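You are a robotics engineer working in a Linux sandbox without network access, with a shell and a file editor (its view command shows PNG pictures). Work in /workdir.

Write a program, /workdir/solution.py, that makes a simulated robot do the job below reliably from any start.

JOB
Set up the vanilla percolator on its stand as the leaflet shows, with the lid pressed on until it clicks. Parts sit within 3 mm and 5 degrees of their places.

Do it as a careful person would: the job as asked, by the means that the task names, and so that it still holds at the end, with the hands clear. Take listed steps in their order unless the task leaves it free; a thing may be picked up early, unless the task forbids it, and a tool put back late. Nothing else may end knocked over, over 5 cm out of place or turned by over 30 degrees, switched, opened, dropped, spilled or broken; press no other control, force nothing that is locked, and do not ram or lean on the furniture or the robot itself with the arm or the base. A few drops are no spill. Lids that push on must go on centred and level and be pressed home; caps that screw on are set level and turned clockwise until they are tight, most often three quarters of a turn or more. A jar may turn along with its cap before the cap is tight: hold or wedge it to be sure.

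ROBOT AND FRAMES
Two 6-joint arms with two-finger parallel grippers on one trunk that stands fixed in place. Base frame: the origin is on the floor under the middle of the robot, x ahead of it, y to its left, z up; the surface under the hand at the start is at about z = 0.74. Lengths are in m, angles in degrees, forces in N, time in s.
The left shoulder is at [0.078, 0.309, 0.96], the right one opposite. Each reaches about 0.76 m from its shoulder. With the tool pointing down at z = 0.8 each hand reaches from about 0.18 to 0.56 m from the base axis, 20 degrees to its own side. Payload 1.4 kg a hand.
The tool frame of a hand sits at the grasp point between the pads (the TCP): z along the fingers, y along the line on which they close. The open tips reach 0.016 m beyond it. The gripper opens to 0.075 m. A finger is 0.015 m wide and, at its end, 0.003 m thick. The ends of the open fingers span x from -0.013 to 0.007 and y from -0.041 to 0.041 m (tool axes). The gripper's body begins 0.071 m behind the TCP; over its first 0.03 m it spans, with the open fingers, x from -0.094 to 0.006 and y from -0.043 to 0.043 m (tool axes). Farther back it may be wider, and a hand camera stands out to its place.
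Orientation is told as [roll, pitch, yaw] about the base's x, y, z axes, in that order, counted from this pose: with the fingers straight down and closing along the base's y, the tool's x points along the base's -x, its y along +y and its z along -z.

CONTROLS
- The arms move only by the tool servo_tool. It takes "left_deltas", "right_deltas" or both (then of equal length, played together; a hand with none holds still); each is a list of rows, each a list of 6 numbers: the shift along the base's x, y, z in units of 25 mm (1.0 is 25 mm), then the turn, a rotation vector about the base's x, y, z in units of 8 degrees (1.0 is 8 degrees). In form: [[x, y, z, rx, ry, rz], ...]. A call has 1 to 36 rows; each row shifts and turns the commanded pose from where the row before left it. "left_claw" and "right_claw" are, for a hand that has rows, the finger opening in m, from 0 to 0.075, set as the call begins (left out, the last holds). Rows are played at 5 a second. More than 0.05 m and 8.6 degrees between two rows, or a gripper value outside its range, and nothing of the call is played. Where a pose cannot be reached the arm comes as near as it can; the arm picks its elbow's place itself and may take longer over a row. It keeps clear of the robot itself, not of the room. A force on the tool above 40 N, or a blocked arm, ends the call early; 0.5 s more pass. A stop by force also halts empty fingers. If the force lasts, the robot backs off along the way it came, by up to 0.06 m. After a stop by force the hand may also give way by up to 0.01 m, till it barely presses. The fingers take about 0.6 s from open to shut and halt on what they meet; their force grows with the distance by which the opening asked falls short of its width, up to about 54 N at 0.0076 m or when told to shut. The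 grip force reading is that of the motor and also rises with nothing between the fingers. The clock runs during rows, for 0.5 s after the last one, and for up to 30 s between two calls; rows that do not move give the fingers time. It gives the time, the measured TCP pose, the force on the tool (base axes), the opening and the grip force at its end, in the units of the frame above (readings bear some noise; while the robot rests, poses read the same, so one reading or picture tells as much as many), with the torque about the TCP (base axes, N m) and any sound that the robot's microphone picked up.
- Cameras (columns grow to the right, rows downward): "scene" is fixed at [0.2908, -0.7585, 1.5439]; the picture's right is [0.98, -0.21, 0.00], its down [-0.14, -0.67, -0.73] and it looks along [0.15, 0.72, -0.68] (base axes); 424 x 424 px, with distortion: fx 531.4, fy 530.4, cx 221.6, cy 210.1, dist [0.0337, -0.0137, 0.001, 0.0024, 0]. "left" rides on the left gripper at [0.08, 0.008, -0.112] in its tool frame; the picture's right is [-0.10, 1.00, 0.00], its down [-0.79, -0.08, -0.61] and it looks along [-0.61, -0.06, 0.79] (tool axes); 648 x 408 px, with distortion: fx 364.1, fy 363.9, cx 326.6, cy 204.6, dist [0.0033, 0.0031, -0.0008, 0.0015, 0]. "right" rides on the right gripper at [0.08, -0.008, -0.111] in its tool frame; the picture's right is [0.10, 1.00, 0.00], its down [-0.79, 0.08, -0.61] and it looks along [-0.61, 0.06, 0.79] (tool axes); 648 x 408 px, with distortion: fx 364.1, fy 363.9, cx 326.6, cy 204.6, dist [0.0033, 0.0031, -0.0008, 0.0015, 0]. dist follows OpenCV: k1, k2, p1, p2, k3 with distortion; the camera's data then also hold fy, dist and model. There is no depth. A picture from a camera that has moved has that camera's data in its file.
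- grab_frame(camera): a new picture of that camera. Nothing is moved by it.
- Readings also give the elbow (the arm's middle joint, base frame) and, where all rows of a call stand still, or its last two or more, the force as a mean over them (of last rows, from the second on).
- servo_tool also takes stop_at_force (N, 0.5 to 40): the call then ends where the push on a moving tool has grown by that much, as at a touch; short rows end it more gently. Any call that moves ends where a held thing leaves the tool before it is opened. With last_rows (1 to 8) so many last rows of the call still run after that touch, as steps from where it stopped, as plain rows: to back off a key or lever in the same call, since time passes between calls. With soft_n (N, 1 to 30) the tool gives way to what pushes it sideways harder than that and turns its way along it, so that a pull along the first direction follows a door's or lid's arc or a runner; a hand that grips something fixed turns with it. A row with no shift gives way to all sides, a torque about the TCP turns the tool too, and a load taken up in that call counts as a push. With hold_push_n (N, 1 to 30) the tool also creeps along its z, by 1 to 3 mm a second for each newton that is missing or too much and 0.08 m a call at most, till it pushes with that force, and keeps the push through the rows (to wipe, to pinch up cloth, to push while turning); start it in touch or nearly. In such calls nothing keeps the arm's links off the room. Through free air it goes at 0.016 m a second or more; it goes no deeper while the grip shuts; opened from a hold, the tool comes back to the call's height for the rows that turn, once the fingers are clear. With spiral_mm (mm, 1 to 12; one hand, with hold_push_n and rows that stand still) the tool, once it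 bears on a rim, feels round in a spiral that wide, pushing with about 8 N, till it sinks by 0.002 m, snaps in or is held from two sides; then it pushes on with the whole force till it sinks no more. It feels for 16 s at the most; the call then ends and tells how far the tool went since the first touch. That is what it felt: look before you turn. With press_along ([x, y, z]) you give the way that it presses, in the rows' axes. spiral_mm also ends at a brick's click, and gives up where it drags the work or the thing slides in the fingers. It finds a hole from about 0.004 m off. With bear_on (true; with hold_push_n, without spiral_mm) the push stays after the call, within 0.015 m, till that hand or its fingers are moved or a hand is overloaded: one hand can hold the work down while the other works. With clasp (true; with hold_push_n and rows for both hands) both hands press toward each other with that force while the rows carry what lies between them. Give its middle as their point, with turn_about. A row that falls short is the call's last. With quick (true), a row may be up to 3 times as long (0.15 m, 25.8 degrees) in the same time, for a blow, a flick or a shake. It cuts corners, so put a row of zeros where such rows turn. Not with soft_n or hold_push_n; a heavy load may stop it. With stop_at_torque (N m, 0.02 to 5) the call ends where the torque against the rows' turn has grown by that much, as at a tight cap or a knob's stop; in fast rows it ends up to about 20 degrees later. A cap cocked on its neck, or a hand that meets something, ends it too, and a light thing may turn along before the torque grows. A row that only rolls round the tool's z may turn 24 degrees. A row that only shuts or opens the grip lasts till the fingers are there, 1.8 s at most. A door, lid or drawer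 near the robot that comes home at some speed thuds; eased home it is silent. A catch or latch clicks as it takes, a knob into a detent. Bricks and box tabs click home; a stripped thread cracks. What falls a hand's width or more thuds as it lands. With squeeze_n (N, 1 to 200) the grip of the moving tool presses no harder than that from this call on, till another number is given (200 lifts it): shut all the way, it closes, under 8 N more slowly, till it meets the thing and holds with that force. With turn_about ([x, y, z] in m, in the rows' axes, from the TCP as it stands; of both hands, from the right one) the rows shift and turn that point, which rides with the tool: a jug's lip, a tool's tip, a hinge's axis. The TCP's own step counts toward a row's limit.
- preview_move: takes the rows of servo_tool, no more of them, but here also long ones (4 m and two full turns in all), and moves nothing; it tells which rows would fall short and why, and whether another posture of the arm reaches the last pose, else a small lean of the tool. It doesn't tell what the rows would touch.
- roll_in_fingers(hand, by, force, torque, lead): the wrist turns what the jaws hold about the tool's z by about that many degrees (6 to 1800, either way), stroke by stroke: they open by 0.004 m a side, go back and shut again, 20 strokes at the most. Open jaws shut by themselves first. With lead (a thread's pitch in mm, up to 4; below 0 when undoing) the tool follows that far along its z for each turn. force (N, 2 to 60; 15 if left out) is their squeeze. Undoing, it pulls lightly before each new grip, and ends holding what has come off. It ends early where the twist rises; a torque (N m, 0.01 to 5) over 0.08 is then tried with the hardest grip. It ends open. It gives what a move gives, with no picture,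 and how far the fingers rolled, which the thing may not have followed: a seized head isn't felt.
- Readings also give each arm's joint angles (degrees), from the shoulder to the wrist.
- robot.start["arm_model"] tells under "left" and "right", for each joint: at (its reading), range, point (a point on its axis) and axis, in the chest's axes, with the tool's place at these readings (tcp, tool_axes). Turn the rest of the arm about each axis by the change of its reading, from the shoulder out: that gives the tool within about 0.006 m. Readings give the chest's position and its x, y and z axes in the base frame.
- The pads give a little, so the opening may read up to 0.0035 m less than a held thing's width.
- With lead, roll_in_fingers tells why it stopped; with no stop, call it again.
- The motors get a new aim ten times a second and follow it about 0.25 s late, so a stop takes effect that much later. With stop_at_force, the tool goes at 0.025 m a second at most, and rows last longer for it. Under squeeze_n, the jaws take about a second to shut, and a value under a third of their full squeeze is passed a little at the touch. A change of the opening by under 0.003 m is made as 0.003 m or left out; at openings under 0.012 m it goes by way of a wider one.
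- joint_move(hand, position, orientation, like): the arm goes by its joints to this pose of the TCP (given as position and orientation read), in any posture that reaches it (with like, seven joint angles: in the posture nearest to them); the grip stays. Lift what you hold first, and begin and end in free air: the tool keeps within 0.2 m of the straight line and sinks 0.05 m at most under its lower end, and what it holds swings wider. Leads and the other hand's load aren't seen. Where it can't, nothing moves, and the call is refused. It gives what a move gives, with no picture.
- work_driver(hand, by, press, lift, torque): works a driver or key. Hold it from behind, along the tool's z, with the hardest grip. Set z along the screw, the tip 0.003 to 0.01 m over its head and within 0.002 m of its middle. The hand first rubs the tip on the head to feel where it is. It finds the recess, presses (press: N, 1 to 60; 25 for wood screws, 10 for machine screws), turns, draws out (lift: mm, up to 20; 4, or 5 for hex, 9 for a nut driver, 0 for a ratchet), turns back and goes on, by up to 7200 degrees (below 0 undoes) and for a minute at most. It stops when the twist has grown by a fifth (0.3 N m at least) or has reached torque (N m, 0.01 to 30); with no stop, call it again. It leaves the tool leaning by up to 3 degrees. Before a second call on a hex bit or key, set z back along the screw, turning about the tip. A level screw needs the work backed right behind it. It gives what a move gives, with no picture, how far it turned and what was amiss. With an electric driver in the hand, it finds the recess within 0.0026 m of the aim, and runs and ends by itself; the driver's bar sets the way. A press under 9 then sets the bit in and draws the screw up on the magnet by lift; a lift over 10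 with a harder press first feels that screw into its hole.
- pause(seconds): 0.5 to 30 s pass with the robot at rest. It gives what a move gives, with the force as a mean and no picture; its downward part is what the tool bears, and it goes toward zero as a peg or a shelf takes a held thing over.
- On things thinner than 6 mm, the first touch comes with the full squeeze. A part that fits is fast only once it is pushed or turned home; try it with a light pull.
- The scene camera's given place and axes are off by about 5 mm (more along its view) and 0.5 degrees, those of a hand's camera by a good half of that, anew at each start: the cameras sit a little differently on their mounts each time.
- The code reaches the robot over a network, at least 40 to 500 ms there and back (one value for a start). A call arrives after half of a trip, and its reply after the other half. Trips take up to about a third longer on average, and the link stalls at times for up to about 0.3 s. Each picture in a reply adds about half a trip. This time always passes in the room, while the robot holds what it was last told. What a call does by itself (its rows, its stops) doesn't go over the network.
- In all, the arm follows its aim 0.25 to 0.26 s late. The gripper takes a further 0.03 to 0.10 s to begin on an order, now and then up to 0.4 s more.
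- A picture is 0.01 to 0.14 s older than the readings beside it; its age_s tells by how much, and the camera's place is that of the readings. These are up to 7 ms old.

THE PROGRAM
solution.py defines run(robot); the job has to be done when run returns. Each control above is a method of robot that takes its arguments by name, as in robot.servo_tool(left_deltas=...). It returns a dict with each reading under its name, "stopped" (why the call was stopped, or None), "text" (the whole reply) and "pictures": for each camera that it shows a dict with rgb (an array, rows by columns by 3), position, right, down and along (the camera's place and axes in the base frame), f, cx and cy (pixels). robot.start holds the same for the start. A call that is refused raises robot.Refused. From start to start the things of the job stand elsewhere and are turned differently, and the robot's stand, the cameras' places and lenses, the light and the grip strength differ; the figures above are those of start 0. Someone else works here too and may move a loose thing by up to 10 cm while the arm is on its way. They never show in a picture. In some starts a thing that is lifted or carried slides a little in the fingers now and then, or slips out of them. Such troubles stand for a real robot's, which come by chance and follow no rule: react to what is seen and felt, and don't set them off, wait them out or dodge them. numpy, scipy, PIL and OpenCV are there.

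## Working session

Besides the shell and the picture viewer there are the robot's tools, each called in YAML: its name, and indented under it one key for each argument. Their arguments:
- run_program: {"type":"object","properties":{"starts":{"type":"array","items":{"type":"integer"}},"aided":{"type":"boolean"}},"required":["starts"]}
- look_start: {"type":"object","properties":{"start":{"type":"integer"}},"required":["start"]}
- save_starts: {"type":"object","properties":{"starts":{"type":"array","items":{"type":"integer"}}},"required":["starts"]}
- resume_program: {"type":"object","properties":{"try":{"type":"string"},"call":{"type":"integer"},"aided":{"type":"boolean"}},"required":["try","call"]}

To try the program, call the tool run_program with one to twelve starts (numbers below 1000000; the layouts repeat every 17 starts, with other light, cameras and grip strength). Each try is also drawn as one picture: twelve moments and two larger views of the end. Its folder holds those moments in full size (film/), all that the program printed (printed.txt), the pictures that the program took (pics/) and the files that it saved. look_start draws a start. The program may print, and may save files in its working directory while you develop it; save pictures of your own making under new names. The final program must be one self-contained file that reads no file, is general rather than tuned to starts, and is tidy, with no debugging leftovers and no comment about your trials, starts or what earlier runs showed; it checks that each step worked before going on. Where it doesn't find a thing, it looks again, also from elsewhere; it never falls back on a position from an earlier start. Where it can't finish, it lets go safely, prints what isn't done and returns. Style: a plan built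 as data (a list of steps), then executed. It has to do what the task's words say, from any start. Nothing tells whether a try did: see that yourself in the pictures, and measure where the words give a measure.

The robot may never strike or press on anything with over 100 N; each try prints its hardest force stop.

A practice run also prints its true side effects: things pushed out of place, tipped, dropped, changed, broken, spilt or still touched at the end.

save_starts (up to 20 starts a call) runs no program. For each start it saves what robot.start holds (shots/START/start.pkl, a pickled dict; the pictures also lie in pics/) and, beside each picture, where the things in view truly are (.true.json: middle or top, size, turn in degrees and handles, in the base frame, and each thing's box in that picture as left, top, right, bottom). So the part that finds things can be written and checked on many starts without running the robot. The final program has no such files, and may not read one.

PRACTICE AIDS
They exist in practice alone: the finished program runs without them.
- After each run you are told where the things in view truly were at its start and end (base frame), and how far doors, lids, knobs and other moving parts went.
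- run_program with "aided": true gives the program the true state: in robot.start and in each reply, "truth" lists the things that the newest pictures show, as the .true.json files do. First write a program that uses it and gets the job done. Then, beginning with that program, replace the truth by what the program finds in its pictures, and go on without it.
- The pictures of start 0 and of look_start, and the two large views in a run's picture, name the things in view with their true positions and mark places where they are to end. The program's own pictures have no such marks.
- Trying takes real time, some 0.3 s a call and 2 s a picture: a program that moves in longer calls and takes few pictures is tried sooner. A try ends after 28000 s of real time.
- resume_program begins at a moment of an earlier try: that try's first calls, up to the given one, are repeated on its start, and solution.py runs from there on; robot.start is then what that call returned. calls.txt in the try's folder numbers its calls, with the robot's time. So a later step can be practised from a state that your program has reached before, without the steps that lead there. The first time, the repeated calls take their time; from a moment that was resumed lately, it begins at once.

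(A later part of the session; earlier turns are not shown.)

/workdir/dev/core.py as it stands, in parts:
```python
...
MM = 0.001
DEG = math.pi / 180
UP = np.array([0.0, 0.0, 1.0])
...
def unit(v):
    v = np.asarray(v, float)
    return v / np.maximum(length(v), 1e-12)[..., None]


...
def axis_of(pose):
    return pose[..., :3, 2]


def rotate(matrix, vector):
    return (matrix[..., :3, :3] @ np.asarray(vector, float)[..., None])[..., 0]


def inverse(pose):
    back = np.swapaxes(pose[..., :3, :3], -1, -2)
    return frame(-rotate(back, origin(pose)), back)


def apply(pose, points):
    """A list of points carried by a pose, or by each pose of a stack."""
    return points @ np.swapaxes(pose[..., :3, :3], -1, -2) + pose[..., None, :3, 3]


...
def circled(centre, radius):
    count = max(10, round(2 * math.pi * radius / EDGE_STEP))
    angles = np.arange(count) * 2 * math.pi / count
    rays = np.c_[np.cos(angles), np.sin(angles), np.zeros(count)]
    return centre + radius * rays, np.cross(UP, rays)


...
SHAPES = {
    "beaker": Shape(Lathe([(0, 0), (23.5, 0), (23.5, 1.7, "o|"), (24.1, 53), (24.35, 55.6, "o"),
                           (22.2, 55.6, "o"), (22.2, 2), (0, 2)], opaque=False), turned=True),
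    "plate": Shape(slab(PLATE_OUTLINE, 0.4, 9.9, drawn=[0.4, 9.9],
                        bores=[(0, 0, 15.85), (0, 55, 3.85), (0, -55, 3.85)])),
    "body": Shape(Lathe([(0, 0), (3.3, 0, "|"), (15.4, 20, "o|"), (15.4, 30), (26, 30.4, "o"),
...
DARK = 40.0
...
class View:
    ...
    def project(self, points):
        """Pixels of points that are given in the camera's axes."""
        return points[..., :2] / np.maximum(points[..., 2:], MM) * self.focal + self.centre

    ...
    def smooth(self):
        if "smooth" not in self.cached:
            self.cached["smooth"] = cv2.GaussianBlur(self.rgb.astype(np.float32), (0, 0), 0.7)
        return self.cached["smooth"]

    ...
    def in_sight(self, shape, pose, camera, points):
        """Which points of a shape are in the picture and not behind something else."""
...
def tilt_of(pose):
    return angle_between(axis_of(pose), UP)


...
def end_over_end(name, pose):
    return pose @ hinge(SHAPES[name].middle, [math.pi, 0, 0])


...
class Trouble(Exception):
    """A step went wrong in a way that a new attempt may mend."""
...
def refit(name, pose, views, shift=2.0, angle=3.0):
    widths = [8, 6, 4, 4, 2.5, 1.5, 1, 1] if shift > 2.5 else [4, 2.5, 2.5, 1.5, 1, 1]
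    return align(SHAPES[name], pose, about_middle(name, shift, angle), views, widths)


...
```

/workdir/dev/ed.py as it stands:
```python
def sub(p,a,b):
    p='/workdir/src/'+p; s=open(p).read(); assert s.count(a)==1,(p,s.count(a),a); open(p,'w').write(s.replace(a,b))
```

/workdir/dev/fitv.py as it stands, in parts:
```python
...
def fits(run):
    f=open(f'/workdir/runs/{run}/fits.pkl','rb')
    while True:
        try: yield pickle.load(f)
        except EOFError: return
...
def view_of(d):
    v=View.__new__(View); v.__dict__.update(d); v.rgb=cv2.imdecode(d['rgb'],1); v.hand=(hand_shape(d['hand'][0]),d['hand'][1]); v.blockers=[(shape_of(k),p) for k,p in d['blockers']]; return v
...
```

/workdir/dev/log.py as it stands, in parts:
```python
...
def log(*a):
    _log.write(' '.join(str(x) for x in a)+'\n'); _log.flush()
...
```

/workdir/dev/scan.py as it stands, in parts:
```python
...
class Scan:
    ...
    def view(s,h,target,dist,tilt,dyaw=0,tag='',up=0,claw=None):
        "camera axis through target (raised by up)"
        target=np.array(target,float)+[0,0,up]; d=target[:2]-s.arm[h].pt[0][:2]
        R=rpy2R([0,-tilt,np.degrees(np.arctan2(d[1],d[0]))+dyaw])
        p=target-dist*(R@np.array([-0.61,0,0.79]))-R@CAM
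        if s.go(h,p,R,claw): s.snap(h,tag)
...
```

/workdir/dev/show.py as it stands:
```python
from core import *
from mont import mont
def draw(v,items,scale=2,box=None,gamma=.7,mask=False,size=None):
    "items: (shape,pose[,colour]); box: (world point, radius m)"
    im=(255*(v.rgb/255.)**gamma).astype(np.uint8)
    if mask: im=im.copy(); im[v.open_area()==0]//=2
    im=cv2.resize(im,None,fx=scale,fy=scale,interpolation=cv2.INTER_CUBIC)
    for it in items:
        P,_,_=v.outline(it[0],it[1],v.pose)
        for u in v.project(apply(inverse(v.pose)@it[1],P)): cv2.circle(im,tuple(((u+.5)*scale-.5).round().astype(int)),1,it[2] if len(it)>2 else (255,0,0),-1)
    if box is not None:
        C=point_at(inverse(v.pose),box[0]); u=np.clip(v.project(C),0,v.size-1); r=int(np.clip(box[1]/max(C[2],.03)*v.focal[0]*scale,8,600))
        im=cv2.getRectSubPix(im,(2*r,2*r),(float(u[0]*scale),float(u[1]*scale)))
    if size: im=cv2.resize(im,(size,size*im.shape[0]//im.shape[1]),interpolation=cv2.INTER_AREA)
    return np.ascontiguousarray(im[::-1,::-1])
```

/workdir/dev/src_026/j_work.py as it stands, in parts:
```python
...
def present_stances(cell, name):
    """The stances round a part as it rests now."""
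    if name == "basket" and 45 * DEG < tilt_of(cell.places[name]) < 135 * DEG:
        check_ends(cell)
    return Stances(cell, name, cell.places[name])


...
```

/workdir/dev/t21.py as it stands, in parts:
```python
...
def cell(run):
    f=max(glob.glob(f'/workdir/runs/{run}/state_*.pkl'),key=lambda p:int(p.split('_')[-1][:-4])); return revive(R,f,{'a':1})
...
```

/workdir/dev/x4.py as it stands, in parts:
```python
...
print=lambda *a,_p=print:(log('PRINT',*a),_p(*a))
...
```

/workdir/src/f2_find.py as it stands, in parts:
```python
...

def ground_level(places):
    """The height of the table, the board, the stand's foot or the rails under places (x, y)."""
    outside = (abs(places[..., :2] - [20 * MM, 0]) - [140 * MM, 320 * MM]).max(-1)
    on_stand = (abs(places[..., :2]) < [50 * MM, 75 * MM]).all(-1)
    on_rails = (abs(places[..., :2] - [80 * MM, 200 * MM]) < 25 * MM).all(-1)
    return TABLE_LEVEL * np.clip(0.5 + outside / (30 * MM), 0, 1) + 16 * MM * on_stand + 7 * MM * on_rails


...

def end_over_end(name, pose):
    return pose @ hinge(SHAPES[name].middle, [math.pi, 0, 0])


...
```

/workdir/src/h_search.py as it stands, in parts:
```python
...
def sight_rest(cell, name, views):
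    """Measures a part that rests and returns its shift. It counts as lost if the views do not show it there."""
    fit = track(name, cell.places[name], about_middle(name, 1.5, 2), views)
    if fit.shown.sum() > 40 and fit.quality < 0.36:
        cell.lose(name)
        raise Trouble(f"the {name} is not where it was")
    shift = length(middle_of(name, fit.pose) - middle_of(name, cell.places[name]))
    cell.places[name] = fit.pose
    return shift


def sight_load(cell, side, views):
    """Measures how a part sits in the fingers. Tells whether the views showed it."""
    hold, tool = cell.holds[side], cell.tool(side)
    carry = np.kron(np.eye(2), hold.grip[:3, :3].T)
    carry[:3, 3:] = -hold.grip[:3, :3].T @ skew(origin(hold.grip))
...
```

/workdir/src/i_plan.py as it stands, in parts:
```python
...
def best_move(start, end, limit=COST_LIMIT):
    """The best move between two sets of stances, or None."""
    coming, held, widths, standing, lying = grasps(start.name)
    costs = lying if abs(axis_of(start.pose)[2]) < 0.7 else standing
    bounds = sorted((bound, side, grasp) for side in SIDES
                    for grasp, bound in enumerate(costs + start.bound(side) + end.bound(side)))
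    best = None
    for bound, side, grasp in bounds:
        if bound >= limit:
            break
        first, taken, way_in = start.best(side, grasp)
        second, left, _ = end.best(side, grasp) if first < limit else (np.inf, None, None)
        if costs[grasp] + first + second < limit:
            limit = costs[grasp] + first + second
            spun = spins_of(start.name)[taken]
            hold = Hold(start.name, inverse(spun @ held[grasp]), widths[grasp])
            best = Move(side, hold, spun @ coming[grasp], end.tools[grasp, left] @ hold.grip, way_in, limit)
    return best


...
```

View /tmp/fit.png

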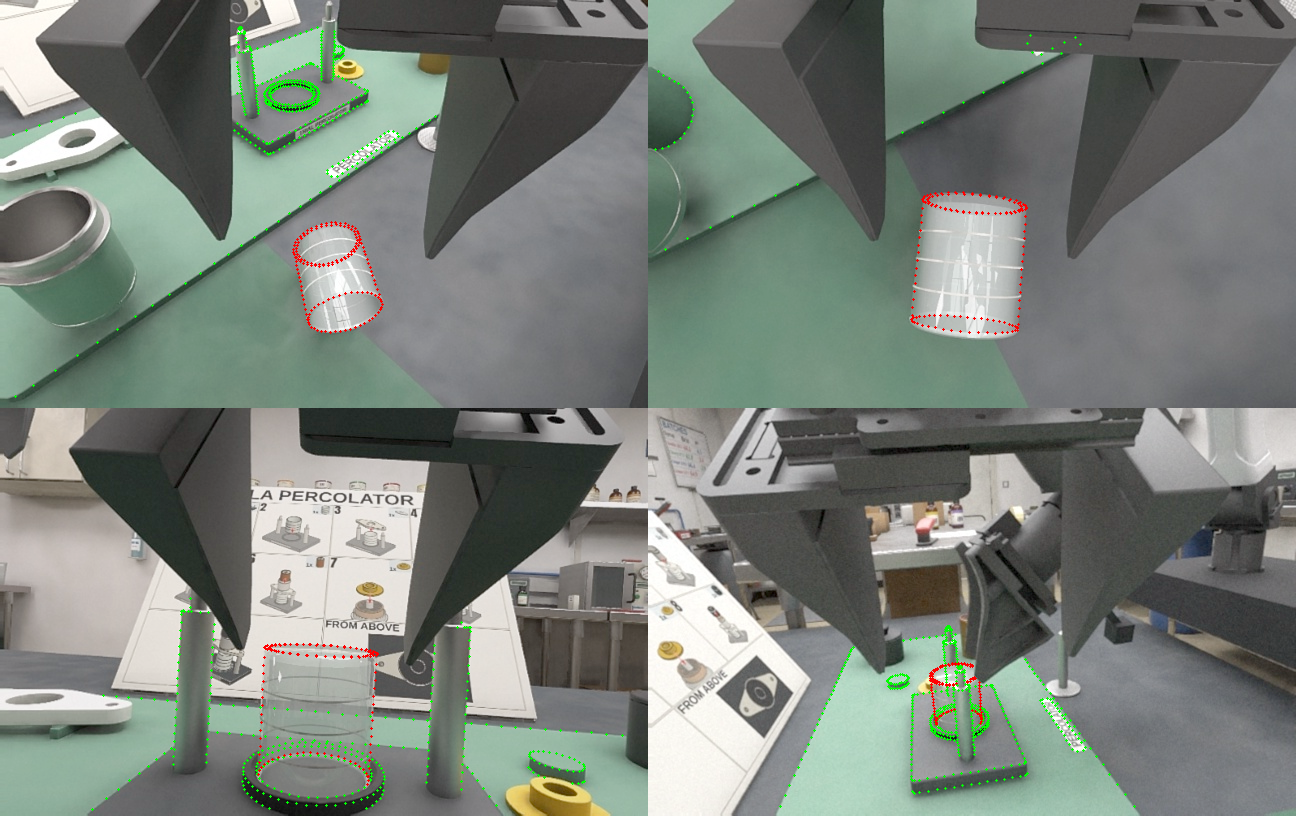

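```bash
cd /workdir/dev; cat > t42.py <<'EOF'
"""crops of beaker fits: t42.py RUN:n ..."""
import sys
from fitv import *
ims=[]
for a in sys.argv[1:]:
    run,n=a.split(':')
    for k,who,name,pose,cams,views in fits(run):
        if k==int(n) and name=='beaker':
            v=view_of(views[0]); v.pose=cams[0]
            px=v.project(apply(inverse(v.pose)@pose,SHAPES[name].cloud)); c=(px.min(0)+px.max(0))/2; r=max(np.ptp(px,axis=0))/2+12
            s=400/(2*r); M=np.array([[s,0,200-s*c[0]],[0,s,200-s*c[1]]])
            im=cv2.warpAffine(v.rgb,M,(400,400),flags=cv2.INTER_CUBIC)
            o=v.project(apply(inverse(v.pose)@pose,np.array([[0,0,0],[0,0,.0556]])))*s+M[:,2]
            cv2.circle(im,tuple(o[0].astype(int)),3,(0,0,255),-1); cv2.circle(im,tuple(o[1].astype(int)),3,(255,0,0),-1)
            cv2.putText(im,a[-8:],(5,15),0,.5,(255,255,0)); ims.append(im); break
while len(ims)%4: ims.append(np.zeros_like(ims[0]))
cv2.imwrite('/tmp/fit.png',np.vstack([np.hstack(ims[i:i+4]) for i in range(0,len(ims),4)])[...,::-1])
EOF
for s in 136 143 150 138 142 135 134; do echo == $s; grep -h "beaker q" ../runs/028_start$s/log.txt 2>/dev/null | cut -c1-150 | head -12; done
```

```text
== 136
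  #28 sight_rest beaker q0.70 m[116]/[156] [-58.7 161.2 -0.7] tilt 0.9 moved [ 0.2 -0.7 -0.6] 0.7deg ERR [ 0.4 -0.3 -0.9] truetilt 0
  #30 sight_rest beaker q0.62 m[104]/[156] [-58.4 161.6 -0.0] tilt 1.4 moved [0.3 0.3 0.6] 1.0deg ERR [ 0.2 0.1 -0.2] truetilt 0
  #33 sight_rest beaker q0.64 m[106]/[156] [-58.5 161.7  0.2] tilt 1.4 moved [0.1 0.5 0.4] 0.8deg ERR [ 0.0 0.2 -0.0] truetilt 0
  #37 sight_load beaker q0.57 m[89]/[147] [-60.5 162.4 32.5] tilt 1.0 moved [-1.2 0.7 0.1] 0.3deg ERR [-0.6 0.9 0.3] truetilt 1
  #44 recall beaker q0.37 m[92 25]/[156 156] [-68.2 166.2 107.6] tilt 34.8 moved [-12.3  6.4  8.9] 34.5deg ERR [ 53.6 -7.2 107.4] truetilt 91
  #44 recall beaker q0.33 m[24]/[65] [ 0.6 8.7 13.2] tilt 22.6 moved [ 0.6 8.7 -3.1] 22.6deg ERR [ 96.1 -167.3  15.9] truetilt 91
  #47 sight_rest beaker q0.58 m[96]/[156] [-79.4 167.4 24.3] tilt 90.8 moved [ 0.3 -0.3 -0.6] 0.6deg ERR [-0.5 -0.8 0.9] truetilt 91
  #49 sight_rest beaker q0.57 m[94]/[156] [-79.6 167.7 25.6] tilt 90.6 moved [-0.2 0.3 1.4] 0.2deg ERR [-0.8 -0.5 2.3] truetilt 91
  #52 sight_rest beaker q0.61 m[101]/[156] [-79.7 167.9 26.1] tilt 90.6 moved [-0.2 0.5 1.8] 0.4deg ERR [-0.9 -0.3 2.8] truetilt 91
  #56 sight_load beaker q0.65 m[99]/[142] [-80.0 166.9 52.6] tilt 88.6 moved [0.4 0.8 0.1] 1.6deg ERR [-1.1 -0.0 2.3] truetilt 90
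  #62 sight_load beaker q0.54 m[82 49]/[144  87] [-1.3 -1.4 38.9] tilt 0.7 moved [-0.6 -0.8 0.2] 0.8deg ERR [-1.7 -0.4 1.7] truetilt 1
  #68 sight_load beaker q0.57 m[91 46]/[146  86] [ 0.6 0.1 24.3] tilt 0.7 moved [-0.2 -0.3 0.2] 0.4deg ERR [-2.7 -0.1 1.1] truetilt 2
== 143
  #28 sight_rest beaker q0.71 m[118]/[156] [ 16.8 321.3 -0.0] tilt 20.2 moved [-0.3 -0.6 0.4] 0.4deg ERR [-0.2 -0.1 0.1] truetilt 21
  #30 sight_rest beaker q0.62 m[66]/[96] [ 17.0 321.6  0.1] tilt 20.3 moved [0.2 0.3 0.2] 1.2deg ERR [-0.6 0.2 0.2] truetilt 21
  #33 sight_rest beaker q0.59 m[41]/[60] [ 17.2 320.3 -0.2] tilt 20.4 moved [ 0.5 -1.1 -0.3] 0.9deg ERR [-0.3 -1.1 -0.2] truetilt 21
  #37 sight_load beaker q0.47 m[66]/[131] [ 16.3 321.1 29.9] tilt 18.7 moved [ 1.5 1.0 -0.9] 2.0deg ERR [1.0 0.1 0.2] truetilt 21
  #44 recall beaker q0.18 m[10 49]/[156 156] [ 21.4 322.1 97.4] tilt 17.2 moved [-0.8 1.0 0.8] 1.6deg ERR [ 32.1 -75.7 107.9] truetilt 90
  #48 recall beaker q0.45 m[75]/[156] [ 21.7 321.2 78.0] tilt 21.8 moved [ -0.6  0.2 -18.5] 5.1deg ERR [ 30.3 -74.7 87.8] truetilt 90
  #74 recall beaker q0.43 m[82  2]/[156  30] [ 16.7 335.1 114.2] tilt 23.8 moved [-5.6 14.0 17.7] 30.2deg ERR [ 38.9 -70.8 123.7] truetilt 90
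  #74 recall beaker q0.26 m[38 33 41]/[143 143 143] [ 0.0 -0.2 16.2] tilt 1.2 moved [ 0.0 -0.2 -0.1] 1.2deg ERR [ 10.5 -406.5  28.0] truetilt 90
  #78 recall beaker q0.53 m[72]/[127] [-4.8 -0.1 12.6] tilt 29.3 moved [-4.8 -0.1 -3.7] 29.3deg ERR [ -5.0 -413.9  20.9] truetilt 90
  #116 recall beaker q0.38 m[83 16  2]/[156  67  34] [ 17.8 335.0 112.2] tilt 23.8 moved [-4.4 13.9 15.7] 30.3deg ERR [ 40.0 -71.0 121.7] truetilt 90
  #116 recall beaker q0.26 m[42 33 41]/[143 144 144] [-0.3 -0.2 16.5] tilt 1.0 moved [-0.3 -0.2 0.2] 1.0deg ERR [ 10.5 -406.6  28.3] truetilt 90
  #118 sight_rest beaker q0.59 m[98]/[156] [ 4.7 383.3 17.5] tilt 90.1 moved [ 1.2 0.5 -0.3] 0.6deg ERR [0.0 0.3 1.4] truetilt 90
== 150
  #29 sight_rest beaker q0.75 m[125]/[156] [-52.2 197.4  0.1] tilt 0.3 moved [ 0.0 0.4 -0.1] 0.6deg ERR [-0.1 0.2 -0.1] truetilt 0
  #32 sight_rest beaker q0.65 m[108]/[156] [-52.1 197.9  0.1] tilt 1.4 moved [0.1 0.5 0.0] 1.1deg ERR [-0.1 0.2 -0.1] truetilt 0
  #38 sight_rest beaker q0.62 m[102]/[156] [-52.0 198.1  0.1] tilt 1.6 moved [-0.2 -0.2 0.3] 0.4deg ERR [-0.1 0.4 -0.1] truetilt 0
  #45 sight_load beaker q0.60 m[90]/[141] [-57.5 193.6 25.8] tilt 0.9 moved [-2.0 -2.3 0.2] 0.4deg ERR [-1.2 -0.8 0.6] truetilt 1
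  #53 recall beaker q0.36 m[30 86]/[156 156] [-75.1 171.9 103.9] tilt 14.1 moved [10.6 1.7 21.3] 13.3deg ERR [103.9 16.2 114.9] truetilt 90
  #53 recall beaker q0.30 m[37 10]/[111  33] [-0.0 0.3 16.6] tilt 1.4 moved [-0.0 0.3 0.3] 1.4deg ERR [ 179.4 -149.2  28.4] truetilt 90
  #58 recall beaker q0.31 m[52]/[156] [-87.9 174.5 101.9] tilt 18.2 moved [-2.2 4.2 19.3] 17.3deg ERR [ 94.6 17.5 112.4] truetilt 90
  #58 recall beaker q0.61 m[31]/[40] [ 1.2 11.9 -6.4] tilt 23.5 moved [ 1.2 11.9 -22.7] 23.5deg ERR [ 181.2 -148.1  3.1] truetilt 90
  #83 recall beaker q0.19 m[24 37 10]/[112 156  92] [-85.4 170.5 82.2] tilt 1.2 moved [ 0.3 0.3 -0.4] 0.8deg ERR [93.5 20.9 94.0] truetilt 90
  #83 recall beaker q0.26 m[39 38 35]/[145 142 140] [-0.7 0.4 16.9] tilt 0.4 moved [-0.7 0.4 0.6] 0.4deg ERR [ 178.2 -148.5  28.7] truetilt 90
  #85 sight_rest beaker q0.64 m[107]/[156] [-154.0 161.7  16.9] tilt 90.2 moved [0.5 0.4 0.7] 0.6deg ERR [-0.1 0.8 0.8] truetilt 90
  #87 sight_rest beaker q0.64 m[107]/[156] [-155.0 160.7  14.9] tilt 88.5 moved [-1.0 -1.0 -2.0] 1.8deg ERR [-1.1 -0.1 -0.3] truetilt 90
== 138
  #29 sight_rest beaker q0.73 m[121]/[156] [-111.5 119.3  0.1] tilt 0.4 moved [-0.7 0.1 0.2] 0.4deg ERR [-0.4 0.1 -0.1] truetilt 0
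  #31 sight_rest beaker q0.62 m[103]/[156] [-111.4 119.4  0.3] tilt 1.1 moved [0.1 0.1 0.2] 0.8deg ERR [-0.5 -0.1 0.1] truetilt 0
  #33 sight_rest beaker q0.59 m[98]/[156] [-111.2 119.5  0.4] tilt 1.3 moved [ 0.2 -0.3 0.4] 0.6deg ERR [-0.4 -0.1 0.2] truetilt 0
  #42 sight_load beaker q0.56 m[86]/[144] [-111.9 117.9  35.8] tilt 1.1 moved [ 0.3 -0.1 0.7] 0.9deg ERR [-0.2 -0.5 0.6] truetilt 0
  #50 recall beaker q0.35 m[30 84]/[156 156] [-144.5  84.1 121.9] tilt 18.1 moved [-10.7 -5.2 10.9] 19.1deg ERR [ 95.3 29.3 132.3] truetilt 90
  #50 recall beaker q0.26 m[34 42]/[140 139] [-0.3 0.3 16.1] tilt 0.4 moved [-0.3 0.3 -0.2] 0.4deg ERR [234.5 -61.8 27.9] truetilt 90
  #54 recall beaker q0.56 m[92]/[156] [-141.7  90.0 119.9] tilt 18.1 moved [-7.8 0.7 8.9] 19.1deg ERR [ 98.1 35.2 130.3] truetilt 90
  #54 recall beaker q0.57 m[89]/[146] [-15.5  4.1 51.4] tilt 28.6 moved [-15.5  4.1 35.1] 28.6deg ERR [232.8 -57.7 59.8] truetilt 90
  #80 recall beaker q0.19 m[39 18 24]/[156 128 142] [-134.9  88.9 111.0] tilt 1.5 moved [-1.0 -0.5 0.1] 2.0deg ERR [100.8 26.6 122.8] truetilt 90
  #80 recall beaker q0.27 m[35 37 46]/[143 145 144] [-0.1 0.0 16.5] tilt 0.7 moved [-0.1 0.0 0.2] 0.7deg ERR [234.7 -61.7 28.3] truetilt 90
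  #84 recall beaker q0.34 m[57]/[156] [-148.0  86.5 102.2] tilt 6.2 moved [-14.1 -2.8 -8.8] 7.2deg ERR [ 87.8 27.5 113.8] truetilt 90
  #84 recall beaker q0.52 m[71]/[127] [-5.6 -0.8 13.1] tilt 31.6 moved [-5.6 -0.8 -3.2] 31.6deg ERR [218.7 -72.6 20.8] truetilt 90
== 142
  #29 sight_rest beaker q0.73 m[121]/[156] [-25.7 195.5  0.3] tilt 0.4 moved [ 0.5 0.3 -0.0] 0.6deg ERR [0.2 0.3 0.1] truetilt 0
  #32 sight_rest beaker q0.65 m[108]/[156] [-26.2 195.7  0.2] tilt 1.0 moved [-0.6 0.2 -0.0] 0.8deg ERR [-0.1 0.2 0.0] truetilt 0
  #36 sight_rest beaker q0.58 m[97]/[156] [-26.2 195.6  0.6] tilt 1.2 moved [-0.1 -0.3 0.5] 0.4deg ERR [-0.1 -0.0 0.4] truetilt 0
  #41 sight_load beaker q0.61 m[92]/[141] [-28.2 194.6 28.6] tilt 1.3 moved [ 0.3 -1.4 0.0] 0.4deg ERR [ 0.3 -0.8 1.4] truetilt 1
  #49 recall beaker q0.34 m[51 59]/[156 156] [-70.2 163.1 55.1] tilt 2.2 moved [-2.2 1.9 0.9] 0.7deg ERR [ 1.8 -0.3 54.9] truetilt 0
  #49 recall beaker q0.27 m[32 40]/[143 115] [-0.5 0.6 17.0] tilt 1.7 moved [-0.5 0.6 0.7] 1.7deg ERR [ 71.3 -162.6  16.8] truetilt 0
  #52 sight_rest beaker q0.70 m[117]/[156] [-70.9 163.0  0.8] tilt 0.0 moved [-0.2 -0.6 0.8] 0.4deg ERR [ 0.1 -0.0 0.6] truetilt 0
  #55 sight_rest beaker q0.63 m[105]/[156] [-71.5 163.2  0.4] tilt 1.1 moved [-0.6 0.2 -0.4] 1.1deg ERR [-0.2 -0.3 0.2] truetilt 0
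  #59 sight_rest beaker q0.63 m[105]/[156] [-71.4 163.5  0.5] tilt 1.3 moved [-0.1 0.3 0.1] 1.0deg ERR [-0.3 -0.1 0.3] truetilt 0
  #63 sight_load beaker q0.59 m[87]/[137] [-75.9 160.1 28.3] tilt 1.5 moved [ 0.1 -1.2 0.6] 0.2deg ERR [-0.3 -1.1 1.1] truetilt 1
  #68 sight_load beaker q0.58 m[86 67]/[137 117] [ 0.3 1.8 39.5] tilt 0.2 moved [0.1 1.7 0.2] 0.2deg ERR [-0.6 -0.3 0.3] truetilt 1
  #73 sight_load beaker q0.59 m[85 72]/[137 116] [ 0.3 0.7 22.1] tilt 0.3 moved [ 0.0 0.8 -0.4] 0.1deg ERR [-0.5 0.7 -0.1] truetilt 1
== 135
== 134
```

```bash
cd /workdir/dev; python3 t42.py 028_start148:47 028_start148:49 028_start148:75 028_start148:29 028_start136:47 028_start136:49 028_start136:74 028_start143:118 028_start150:85 028_start150:87 028_start142:52 028_start142:85
```

```text
(no output)
```

View /tmp/fit.png

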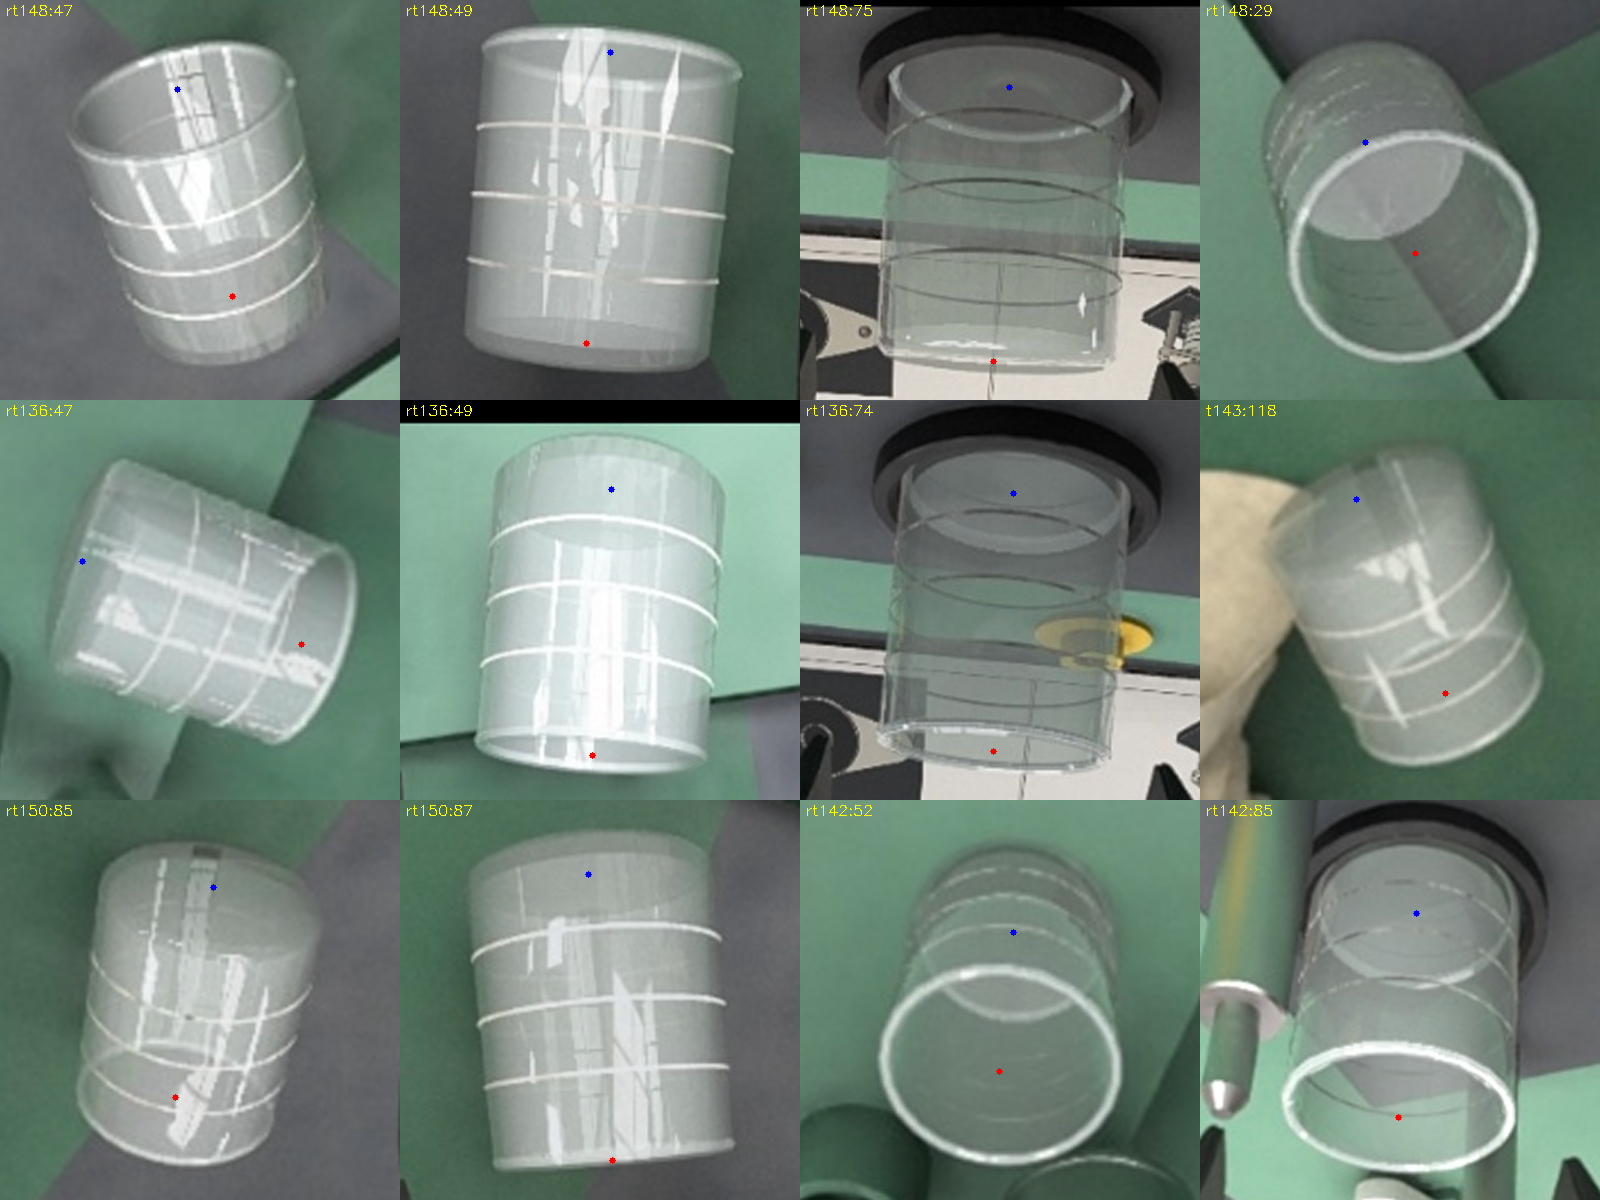

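```bash
cd /workdir/dev; export OMP_NUM_THREADS=1 OPENBLAS_NUM_THREADS=1; cat > t43.py <<'EOF'
"""beaker ends: both-ways scores over the logged fits"""
import sys,glob,os,re
from fitv import *
def rim(pose,v):
    pts,dirs=circled(UP*55.3*MM,23.2*MM)
    ok=v.in_sight(SHAPES['beaker'],pose,v.pose,pts); pts,dirs=pts[ok],dirs[ok]
    if len(pts)<8: return 0
    seen=inverse(v.pose)@pose; px=v.project(apply(seen,pts)); n=unit(v.project(apply(seen,pts+.1*MM*dirs))-px)[:,::-1]*[1,-1]
    s=v.focal[0]/apply(seen,pts)[:,2:]*MM
    g=np.log(v.smooth().mean(-1)+DARK)
    offs=np.arange(-3.5,3.6,.5)
    tr=px[:,None]+offs[:,None]*(n*s)[:,None]
    p=cv2.remap(g,tr.astype(np.float32),None,cv2.INTER_LINEAR,borderMode=cv2.BORDER_REPLICATE)
    r=np.minimum(p[:,4:-4]-p[:,:-8],p[:,4:-4]-p[:,8:]).max(1)
    return np.median(r)
for run in sorted(glob.glob('/workdir/runs/028_*')):
    run=os.path.basename(run)
    for k,who,name,pose,cams,views in fits(run):
        if name=='beaker' and who=='sight_rest':
            vs=[view_of(d) for d in views]
            a,b=[refit(name,p,vs) for p in (pose,end_over_end(name,pose))]
            print(run[-3:],k,len(vs),'tilt %3.0f'%(tilt_of(pose)/DEG),'q %.2f %.2f  d %+.2f'%(a.quality,b.quality,a.quality-b.quality),'rim',' '.join('%.3f/%.3f'%(rim(a.pose,v),rim(b.pose,v)) for v in vs))
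EOF
python3 t43.py
```

```text
136 28 1 tilt   1 q 0.70 0.57  d +0.13 rim 0.203/-0.034
136 30 1 tilt   1 q 0.62 0.51  d +0.11 rim 0.222/0.036
136 33 1 tilt   1 q 0.63 0.46  d +0.17 rim 0.216/0.046
136 47 1 tilt  91 q 0.57 0.59  d -0.01 rim 0.067/-0.003
136 49 1 tilt  91 q 0.57 0.40  d +0.18 rim 0.074/-0.002
136 52 1 tilt  91 q 0.61 0.42  d +0.19 rim 0.071/0.004
136 74 2 tilt   2 q 0.60 0.59  d +0.01 rim 0.021/0.025 0.133/0.005
138 29 1 tilt   0 q 0.73 0.58  d +0.15 rim 0.312/0.003
138 31 1 tilt   1 q 0.62 0.52  d +0.10 rim 0.306/0.003
138 33 1 tilt   1 q 0.59 0.48  d +0.11 rim 0.242/-0.000
138 124 1 tilt  90 q 0.52 0.46  d +0.05 rim 0.023/-0.021
138 126 1 tilt  90 q 0.58 0.45  d +0.13 rim 0.043/-0.028
138 128 1 tilt  90 q 0.59 0.43  d +0.16 rim 0.052/-0.041
138 151 2 tilt  90 q 0.53 0.40  d +0.13 rim 0.039/-0.014 0.039/-0.005
138 160 1 tilt  90 q 0.52 0.46  d +0.06 rim 0.032/-0.024
138 164 1 tilt  87 q 0.52 0.42  d +0.10 rim 0.053/-0.024
138 168 1 tilt  90 q 0.37 0.32  d +0.05 rim 0.054/-0.016
138 195 2 tilt   1 q 0.53 0.51  d +0.02 rim 0.002/0.017 0.119/0.029
142 29 1 tilt   0 q 0.72 0.57  d +0.15 rim 0.307/-0.014
142 32 1 tilt   1 q 0.65 0.53  d +0.11 rim 0.308/0.005
142 36 1 tilt   1 q 0.58 0.50  d +0.08 rim 0.253/0.008
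142 52 1 tilt   0 q 0.70 0.54  d +0.16 rim 0.342/0.007
142 55 1 tilt   1 q 0.62 0.54  d +0.09 rim 0.362/0.003
142 59 1 tilt   1 q 0.63 0.48  d +0.15 rim 0.336/0.012
142 85 2 tilt   0 q 0.70 0.64  d +0.06 rim 0.326/0.059 0.214/0.082
143 28 1 tilt  20 q 0.71 0.50  d +0.21 rim 0.232/-0.019
143 30 1 tilt  20 q 0.61 0.55  d +0.06 rim 0.239/0.000
143 33 1 tilt  20 q 0.58 0.54  d +0.04 rim 0.247/0.000
143 118 1 tilt  90 q 0.57 0.48  d +0.09 rim 0.052/-0.033
143 120 1 tilt  90 q 0.49 0.38  d +0.11 rim 0.090/-0.011
143 123 1 tilt  89 q 0.57 0.39  d +0.18 rim 0.068/-0.010
143 149 2 tilt   1 q 0.58 0.49  d +0.10 rim 0.054/0.051 0.122/0.046
144 28 1 tilt  17 q 0.78 0.58  d +0.20 rim 0.293/-0.029
144 30 1 tilt  16 q 0.63 0.52  d +0.12 rim 0.243/0.015
144 33 1 tilt  16 q 0.59 0.43  d +0.16 rim 0.230/0.007
144 62 2 tilt   1 q 0.70 0.59  d +0.11 rim 0.282/0.061 0.049/0.035
145 33 1 tilt   0 q 0.63 0.50  d +0.14 rim 0.255/0.007
145 36 1 tilt   1 q 0.57 0.48  d +0.08 rim 0.247/0.025
145 40 1 tilt   1 q 0.51 0.43  d +0.08 rim 0.164/0.032
145 55 1 tilt   1 q 0.65 0.49  d +0.15 rim 0.239/0.006
145 58 1 tilt   1 q 0.55 0.50  d +0.05 rim 0.293/0.012
145 62 1 tilt   1 q 0.52 0.43  d +0.09 rim 0.210/0.030
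145 84 2 tilt   1 q 0.69 0.54  d +0.15 rim 0.287/0.044 0.127/0.106
147 28 1 tilt  16 q 0.77 0.54  d +0.23 rim 0.316/-0.008
147 31 1 tilt  16 q 0.58 0.47  d +0.11 rim 0.246/-0.006
147 34 1 tilt  16 q 0.54 0.43  d +0.12 rim 0.249/0.008
147 60 2 tilt   1 q 0.65 0.59  d +0.06 rim 0.265/0.049 0.040/0.046
148 29 1 tilt  15 q 0.81 0.57  d +0.23 rim 0.341/-0.010
148 31 1 tilt  16 q 0.68 0.53  d +0.15 rim 0.353/0.003
148 34 1 tilt  16 q 0.63 0.47  d +0.16 rim 0.311/-0.002
148 47 1 tilt  91 q 0.51 0.56  d -0.05 rim -0.025/0.052
148 49 1 tilt  93 q 0.50 0.46  d +0.04 rim -0.018/0.062
148 51 1 tilt  95 q 0.47 0.38  d +0.09 rim -0.023/0.029
148 75 2 tilt   0 q 0.57 0.60  d -0.03 rim 0.018/0.195 0.001/0.112
149 28 1 tilt  17 q 0.76 0.57  d +0.20 rim 0.325/-0.029
149 30 1 tilt  16 q 0.66 0.49  d +0.17 rim 0.299/0.005
149 34 1 tilt  16 q 0.60 0.47  d +0.13 rim 0.273/0.001
149 48 1 tilt   0 q 0.82 0.67  d +0.15 rim 0.417/0.036
149 50 1 tilt   1 q 0.65 0.57  d +0.09 rim 0.322/0.064
149 53 1 tilt   1 q 0.61 0.53  d +0.07 rim 0.296/0.077
149 82 2 tilt   2 q 0.68 0.58  d +0.10 rim 0.244/0.053 0.074/0.088
150 29 1 tilt   0 q 0.76 0.58  d +0.18 rim 0.309/0.015
150 32 1 tilt   1 q 0.65 0.52  d +0.13 rim 0.262/0.008
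150 38 1 tilt   2 q 0.61 0.48  d +0.13 rim 0.250/0.023
150 85 1 tilt  90 q 0.64 0.52  d +0.13 rim 0.046/-0.023
150 87 1 tilt  88 q 0.64 0.47  d +0.17 rim 0.101/-0.020
150 90 1 tilt  85 q 0.42 0.40  d +0.02 rim 0.172/-0.014
150 156 2 tilt   1 q 0.59 0.59  d +0.01 rim 0.102/0.049 0.107/0.019
157 40 1 tilt   0 q 0.70 0.52  d +0.18 rim 0.203/-0.036
157 42 1 tilt   1 q 0.51 0.44  d +0.07 rim 0.262/0.023
157 45 1 tilt   1 q 0.47 0.43  d +0.05 rim 0.249/0.039
163 29 1 tilt   0 q 0.71 0.55  d +0.16 rim 0.310/0.000
163 31 1 tilt   2 q 0.56 0.46  d +0.10 rim 0.152/0.019
163 36 1 tilt   2 q 0.61 0.45  d +0.16 rim 0.186/0.024
163 59 2 tilt   0 q 0.60 0.58  d +0.02 rim 0.122/0.073 0.160/0.066
```

```bash
cd /workdir/dev; export OMP_NUM_THREADS=1 OPENBLAS_NUM_THREADS=1; cat ed.py; python3 - <<'EOF'
from ed import sub
sub('f2_find.py','''def end_over_end(name, pose):''','''def rim_gleam(pose, view):
    """How much brighter than both its sides the view shows the rim of the beaker."""
    points, directions = circled(UP * 55.3 * MM, 23.2 * MM)
    shown, seen = view.in_sight(SHAPES["beaker"], pose, view.pose, points), inverse(view.pose) @ pose
    if shown.sum() < 8:
        return 0
    points, directions = apply(seen, points[shown]), rotate(seen, directions[shown])
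    across = np.arange(-3.5, 3.6, 0.5)[:, None] * MM * unit(np.cross(points, directions))[:, None]
    light = np.log(cv2.remap(view.smooth().mean(-1), view.project(points[:, None] + across).astype(np.float32), None,
                             cv2.INTER_LINEAR, borderMode=cv2.BORDER_REPLICATE) + DARK)
    return np.median((light[:, 4:-4] - np.maximum(light[:, :-8], light[:, 8:])).max(1))


def end_over_end(name, pose):''')
sub('h_search.py','''    cell.places[name] = fit.pose
    return shift
''','''    cell.places[name] = fit.pose
    if name == "beaker":
        flipped = refit(name, end_over_end(name, fit.pose), views).pose
        if np.mean([rim_gleam(flipped, view) - rim_gleam(fit.pose, view) for view in views]) > 0.025:
            cell.places[name] = flipped
            raise Trouble("the beaker's mouth is at its other end")
    return shift
''')
EOF
cd ..; python3 build.py; cd dev; cat > t43.py <<'EOF'
"""beaker ends: both-ways scores over the logged fits"""
import sys,glob,os,re
from fitv import *
out=[]
for run in sorted(glob.glob('/workdir/runs/02[5678]_*')):
    run=os.path.basename(run)
    if not os.path.exists(f'/workdir/runs/{run}/fits.pkl'): continue
    for k,who,name,pose,cams,views in fits(run):
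        if name=='beaker' and who=='sight_rest':
            vs=[view_of(d) for d in views]
            b=refit(name,end_over_end(name,pose),vs).pose
            out.append((np.mean([rim_gleam(b,v)-rim_gleam(pose,v) for v in vs]),run,k,len(vs),round(tilt_of(pose)/DEG)))
out.sort(reverse=True); print(len(out))
for o in out[:25]: print('%.3f'%o[0],*o[1:])
EOF
python3 t43.py
```

```text
def sub(p,a,b):
    p='/workdir/src/'+p; s=open(p).read(); assert s.count(a)==1,(p,s.count(a),a); open(p,'w').write(s.replace(a,b))
214
0.146 028_start148 75 2 0
0.074 028_start148 47 1 91
0.074 028_start148 49 1 93
0.059 027_start146 62 2 1
0.048 028_start148 51 1 95
0.030 026_start129 64 2 0
0.011 027_start139 55 2 1
-0.000 025_start112 46 1 3
-0.021 026_start122 60 2 2
-0.024 028_start138 195 2 1
-0.037 027_start156 60 2 1
-0.037 025_start112 74 2 1
-0.041 028_start143 149 2 1
-0.045 028_start138 124 1 90
-0.046 026_start126 57 2 0
-0.046 027_start140 53 2 0
-0.050 028_start138 160 1 90
-0.052 028_start138 151 2 90
-0.056 025_start110 61 2 0
-0.057 028_start136 74 2 2
-0.059 025_start115 57 2 1
-0.062 027_start154 78 2 0
-0.065 026_start127 55 2 1
-0.067 028_start136 52 1 91
-0.070 028_start150 85 1 90
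```

```bash
cd /workdir/dev; export OMP_NUM_THREADS=1 OPENBLAS_NUM_THREADS=1; python3 - <<'EOF'
from ed import sub
sub('h_search.py','''    if name == "beaker":
        flipped''','''    if name == "beaker" and lies(fit.pose):
        flipped''')
sub('f2_find.py','''def ground_level(places):''','''def lies(pose):
    return abs(axis_of(pose)[2]) < 0.7


def ground_level(places):''')
sub('i_plan.py','''lying if abs(axis_of(start.pose)[2]) < 0.7 else standing''','''lying if lies(start.pose) else standing''')
sub('j_work.py','''if name == "basket" and 45 * DEG < tilt_of(cell.places[name]) < 135 * DEG:''','''if name == "basket" and lies(cell.places[name]):''')
EOF
cd ..; python3 build.py; cd dev; grep -n "FORCED\|=====\|TROUBLE\|RELAY\|identify\|^move" ../runs/028_start144/log.txt | cut -c1-400 | head -40; ls ../runs/028_start144; cat t41.py
```

```text
15:identify 12 missing [] hints [] {'plate': '[ 80.3 200.2  7.2] tilt 0.3', 'basket': '[-108.9 -243.4  0.4] tilt 0.3', 'disc': '[ 40.1 -115.3  0.0] tilt 0.3', 'lid': '[ 34.3 -184.3  -0.0] tilt 0.3', 'sieve': '[-100.0  39.2  -0.2] tilt 0.1', 'body': '[-26.2 129.4 -0.0] tilt 0.5', 'beaker': '[-85.2 326.4 -1.8] tilt 16.4'}
16:===== find the parts
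17:===== bring hidden parts forward
18:===== stand the beaker in the ring
19:move beaker left a30 cost 0.2
53:===== put the bridge plate on the pins
54:move plate left a38 cost 1.4
58:TROUBLE the body has been moved
64:identify 2 missing [] hints [] {'plate': '[ 80.3 200.2  7.2] tilt 0.3', 'basket': '[-108.9 -243.4  0.4] tilt 0.3', 'disc': '[ 40.1 -115.3  0.0] tilt 0.3', 'lid': '[ 34.3 -184.3  -0.0] tilt 0.3', 'sieve': '[-100.0  39.2  -0.2] tilt 0.1', 'body': '[-29.1 222.5 24.7] tilt 86.5'}
65:===== put the bridge plate on the pins
66:move plate left a38 cost 1.4
81:FORCED DROP plate [ 5.3 222.7 97.2] tilt 2.6
84:TROUBLE the plate was dropped
90:identify 2 missing [] hints [] {'basket': '[-108.9 -243.4  0.4] tilt 0.3', 'disc': '[ 40.1 -115.3  0.0] tilt 0.3', 'lid': '[ 34.3 -184.3  -0.0] tilt 0.3', 'sieve': '[-100.0  39.2  -0.2] tilt 0.1', 'body': '[-29.1 222.5 24.7] tilt 86.5', 'plate': '[ -2.7 217.6  0.2] tilt 0.2'}
91:===== put the bridge plate on the pins
92:move plate None
93:RELAY plate None
94:TROUBLE no hand can bring the plate to its seat
96:===== put the bridge plate on the pins
97:move plate None
98:RELAY plate None
99:TROUBLE no hand can bring the plate to its seat
101:===== put the bridge plate on the pins
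102:move plate None
103:RELAY plate None
104:TROUBLE no hand can bring the plate to its seat
106:===== put the bridge plate on the pins
107:move plate None
108:RELAY plate None
109:TROUBLE no hand can bring the plate to its seat
111:===== put the bridge plate on the pins
112:move plate None
113:RELAY plate None
114:TROUBLE no hand can bring the plate to its seat
calls.txt
film
film.png
fits.pkl
log.txt
pics
printed.txt
rec.pkl
solution.py
state_26.pkl
state_62.pkl
state_69.pkl
state_88.pkl
"""per-grasp costs: t41.py dq4 layout part"""
from t10 import *
c=load(int(sys.argv[2]),float(sys.argv[1])); name=sys.argv[3]
for n in SEATS:
    if n==name: break
    c.places[n]=seat_of(c,n); c.seated.append(n)
print(middle_of(name,c.places[name]).round(3),axis_of(c.places[name]).round(2))
A,B=Stances(c,name,c.places[name]),seat_stances(c,name); co,held,w,_,cost=grasps(name)
for g,T in enumerate(held):
    for s in SIDES:
        if np.isfinite(A.bound(s)[g]+B.bound(s)[g]):
            a,b=A.best(s,g),B.best(s,g)
            print(s[0],'a%.0f h%.0f r%.0f'%(angle_between(axis_of(T),-UP)/DEG*np.sign(-T[2,0]),origin(T)[2]*1e3,length(origin(T)[:2])*1e3),'own %.1f start %.1f/%.1f end %.1f/%.1f'%(cost[g],A.bound(s)[g],a[0],B.bound(s)[g],b[0]))
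```

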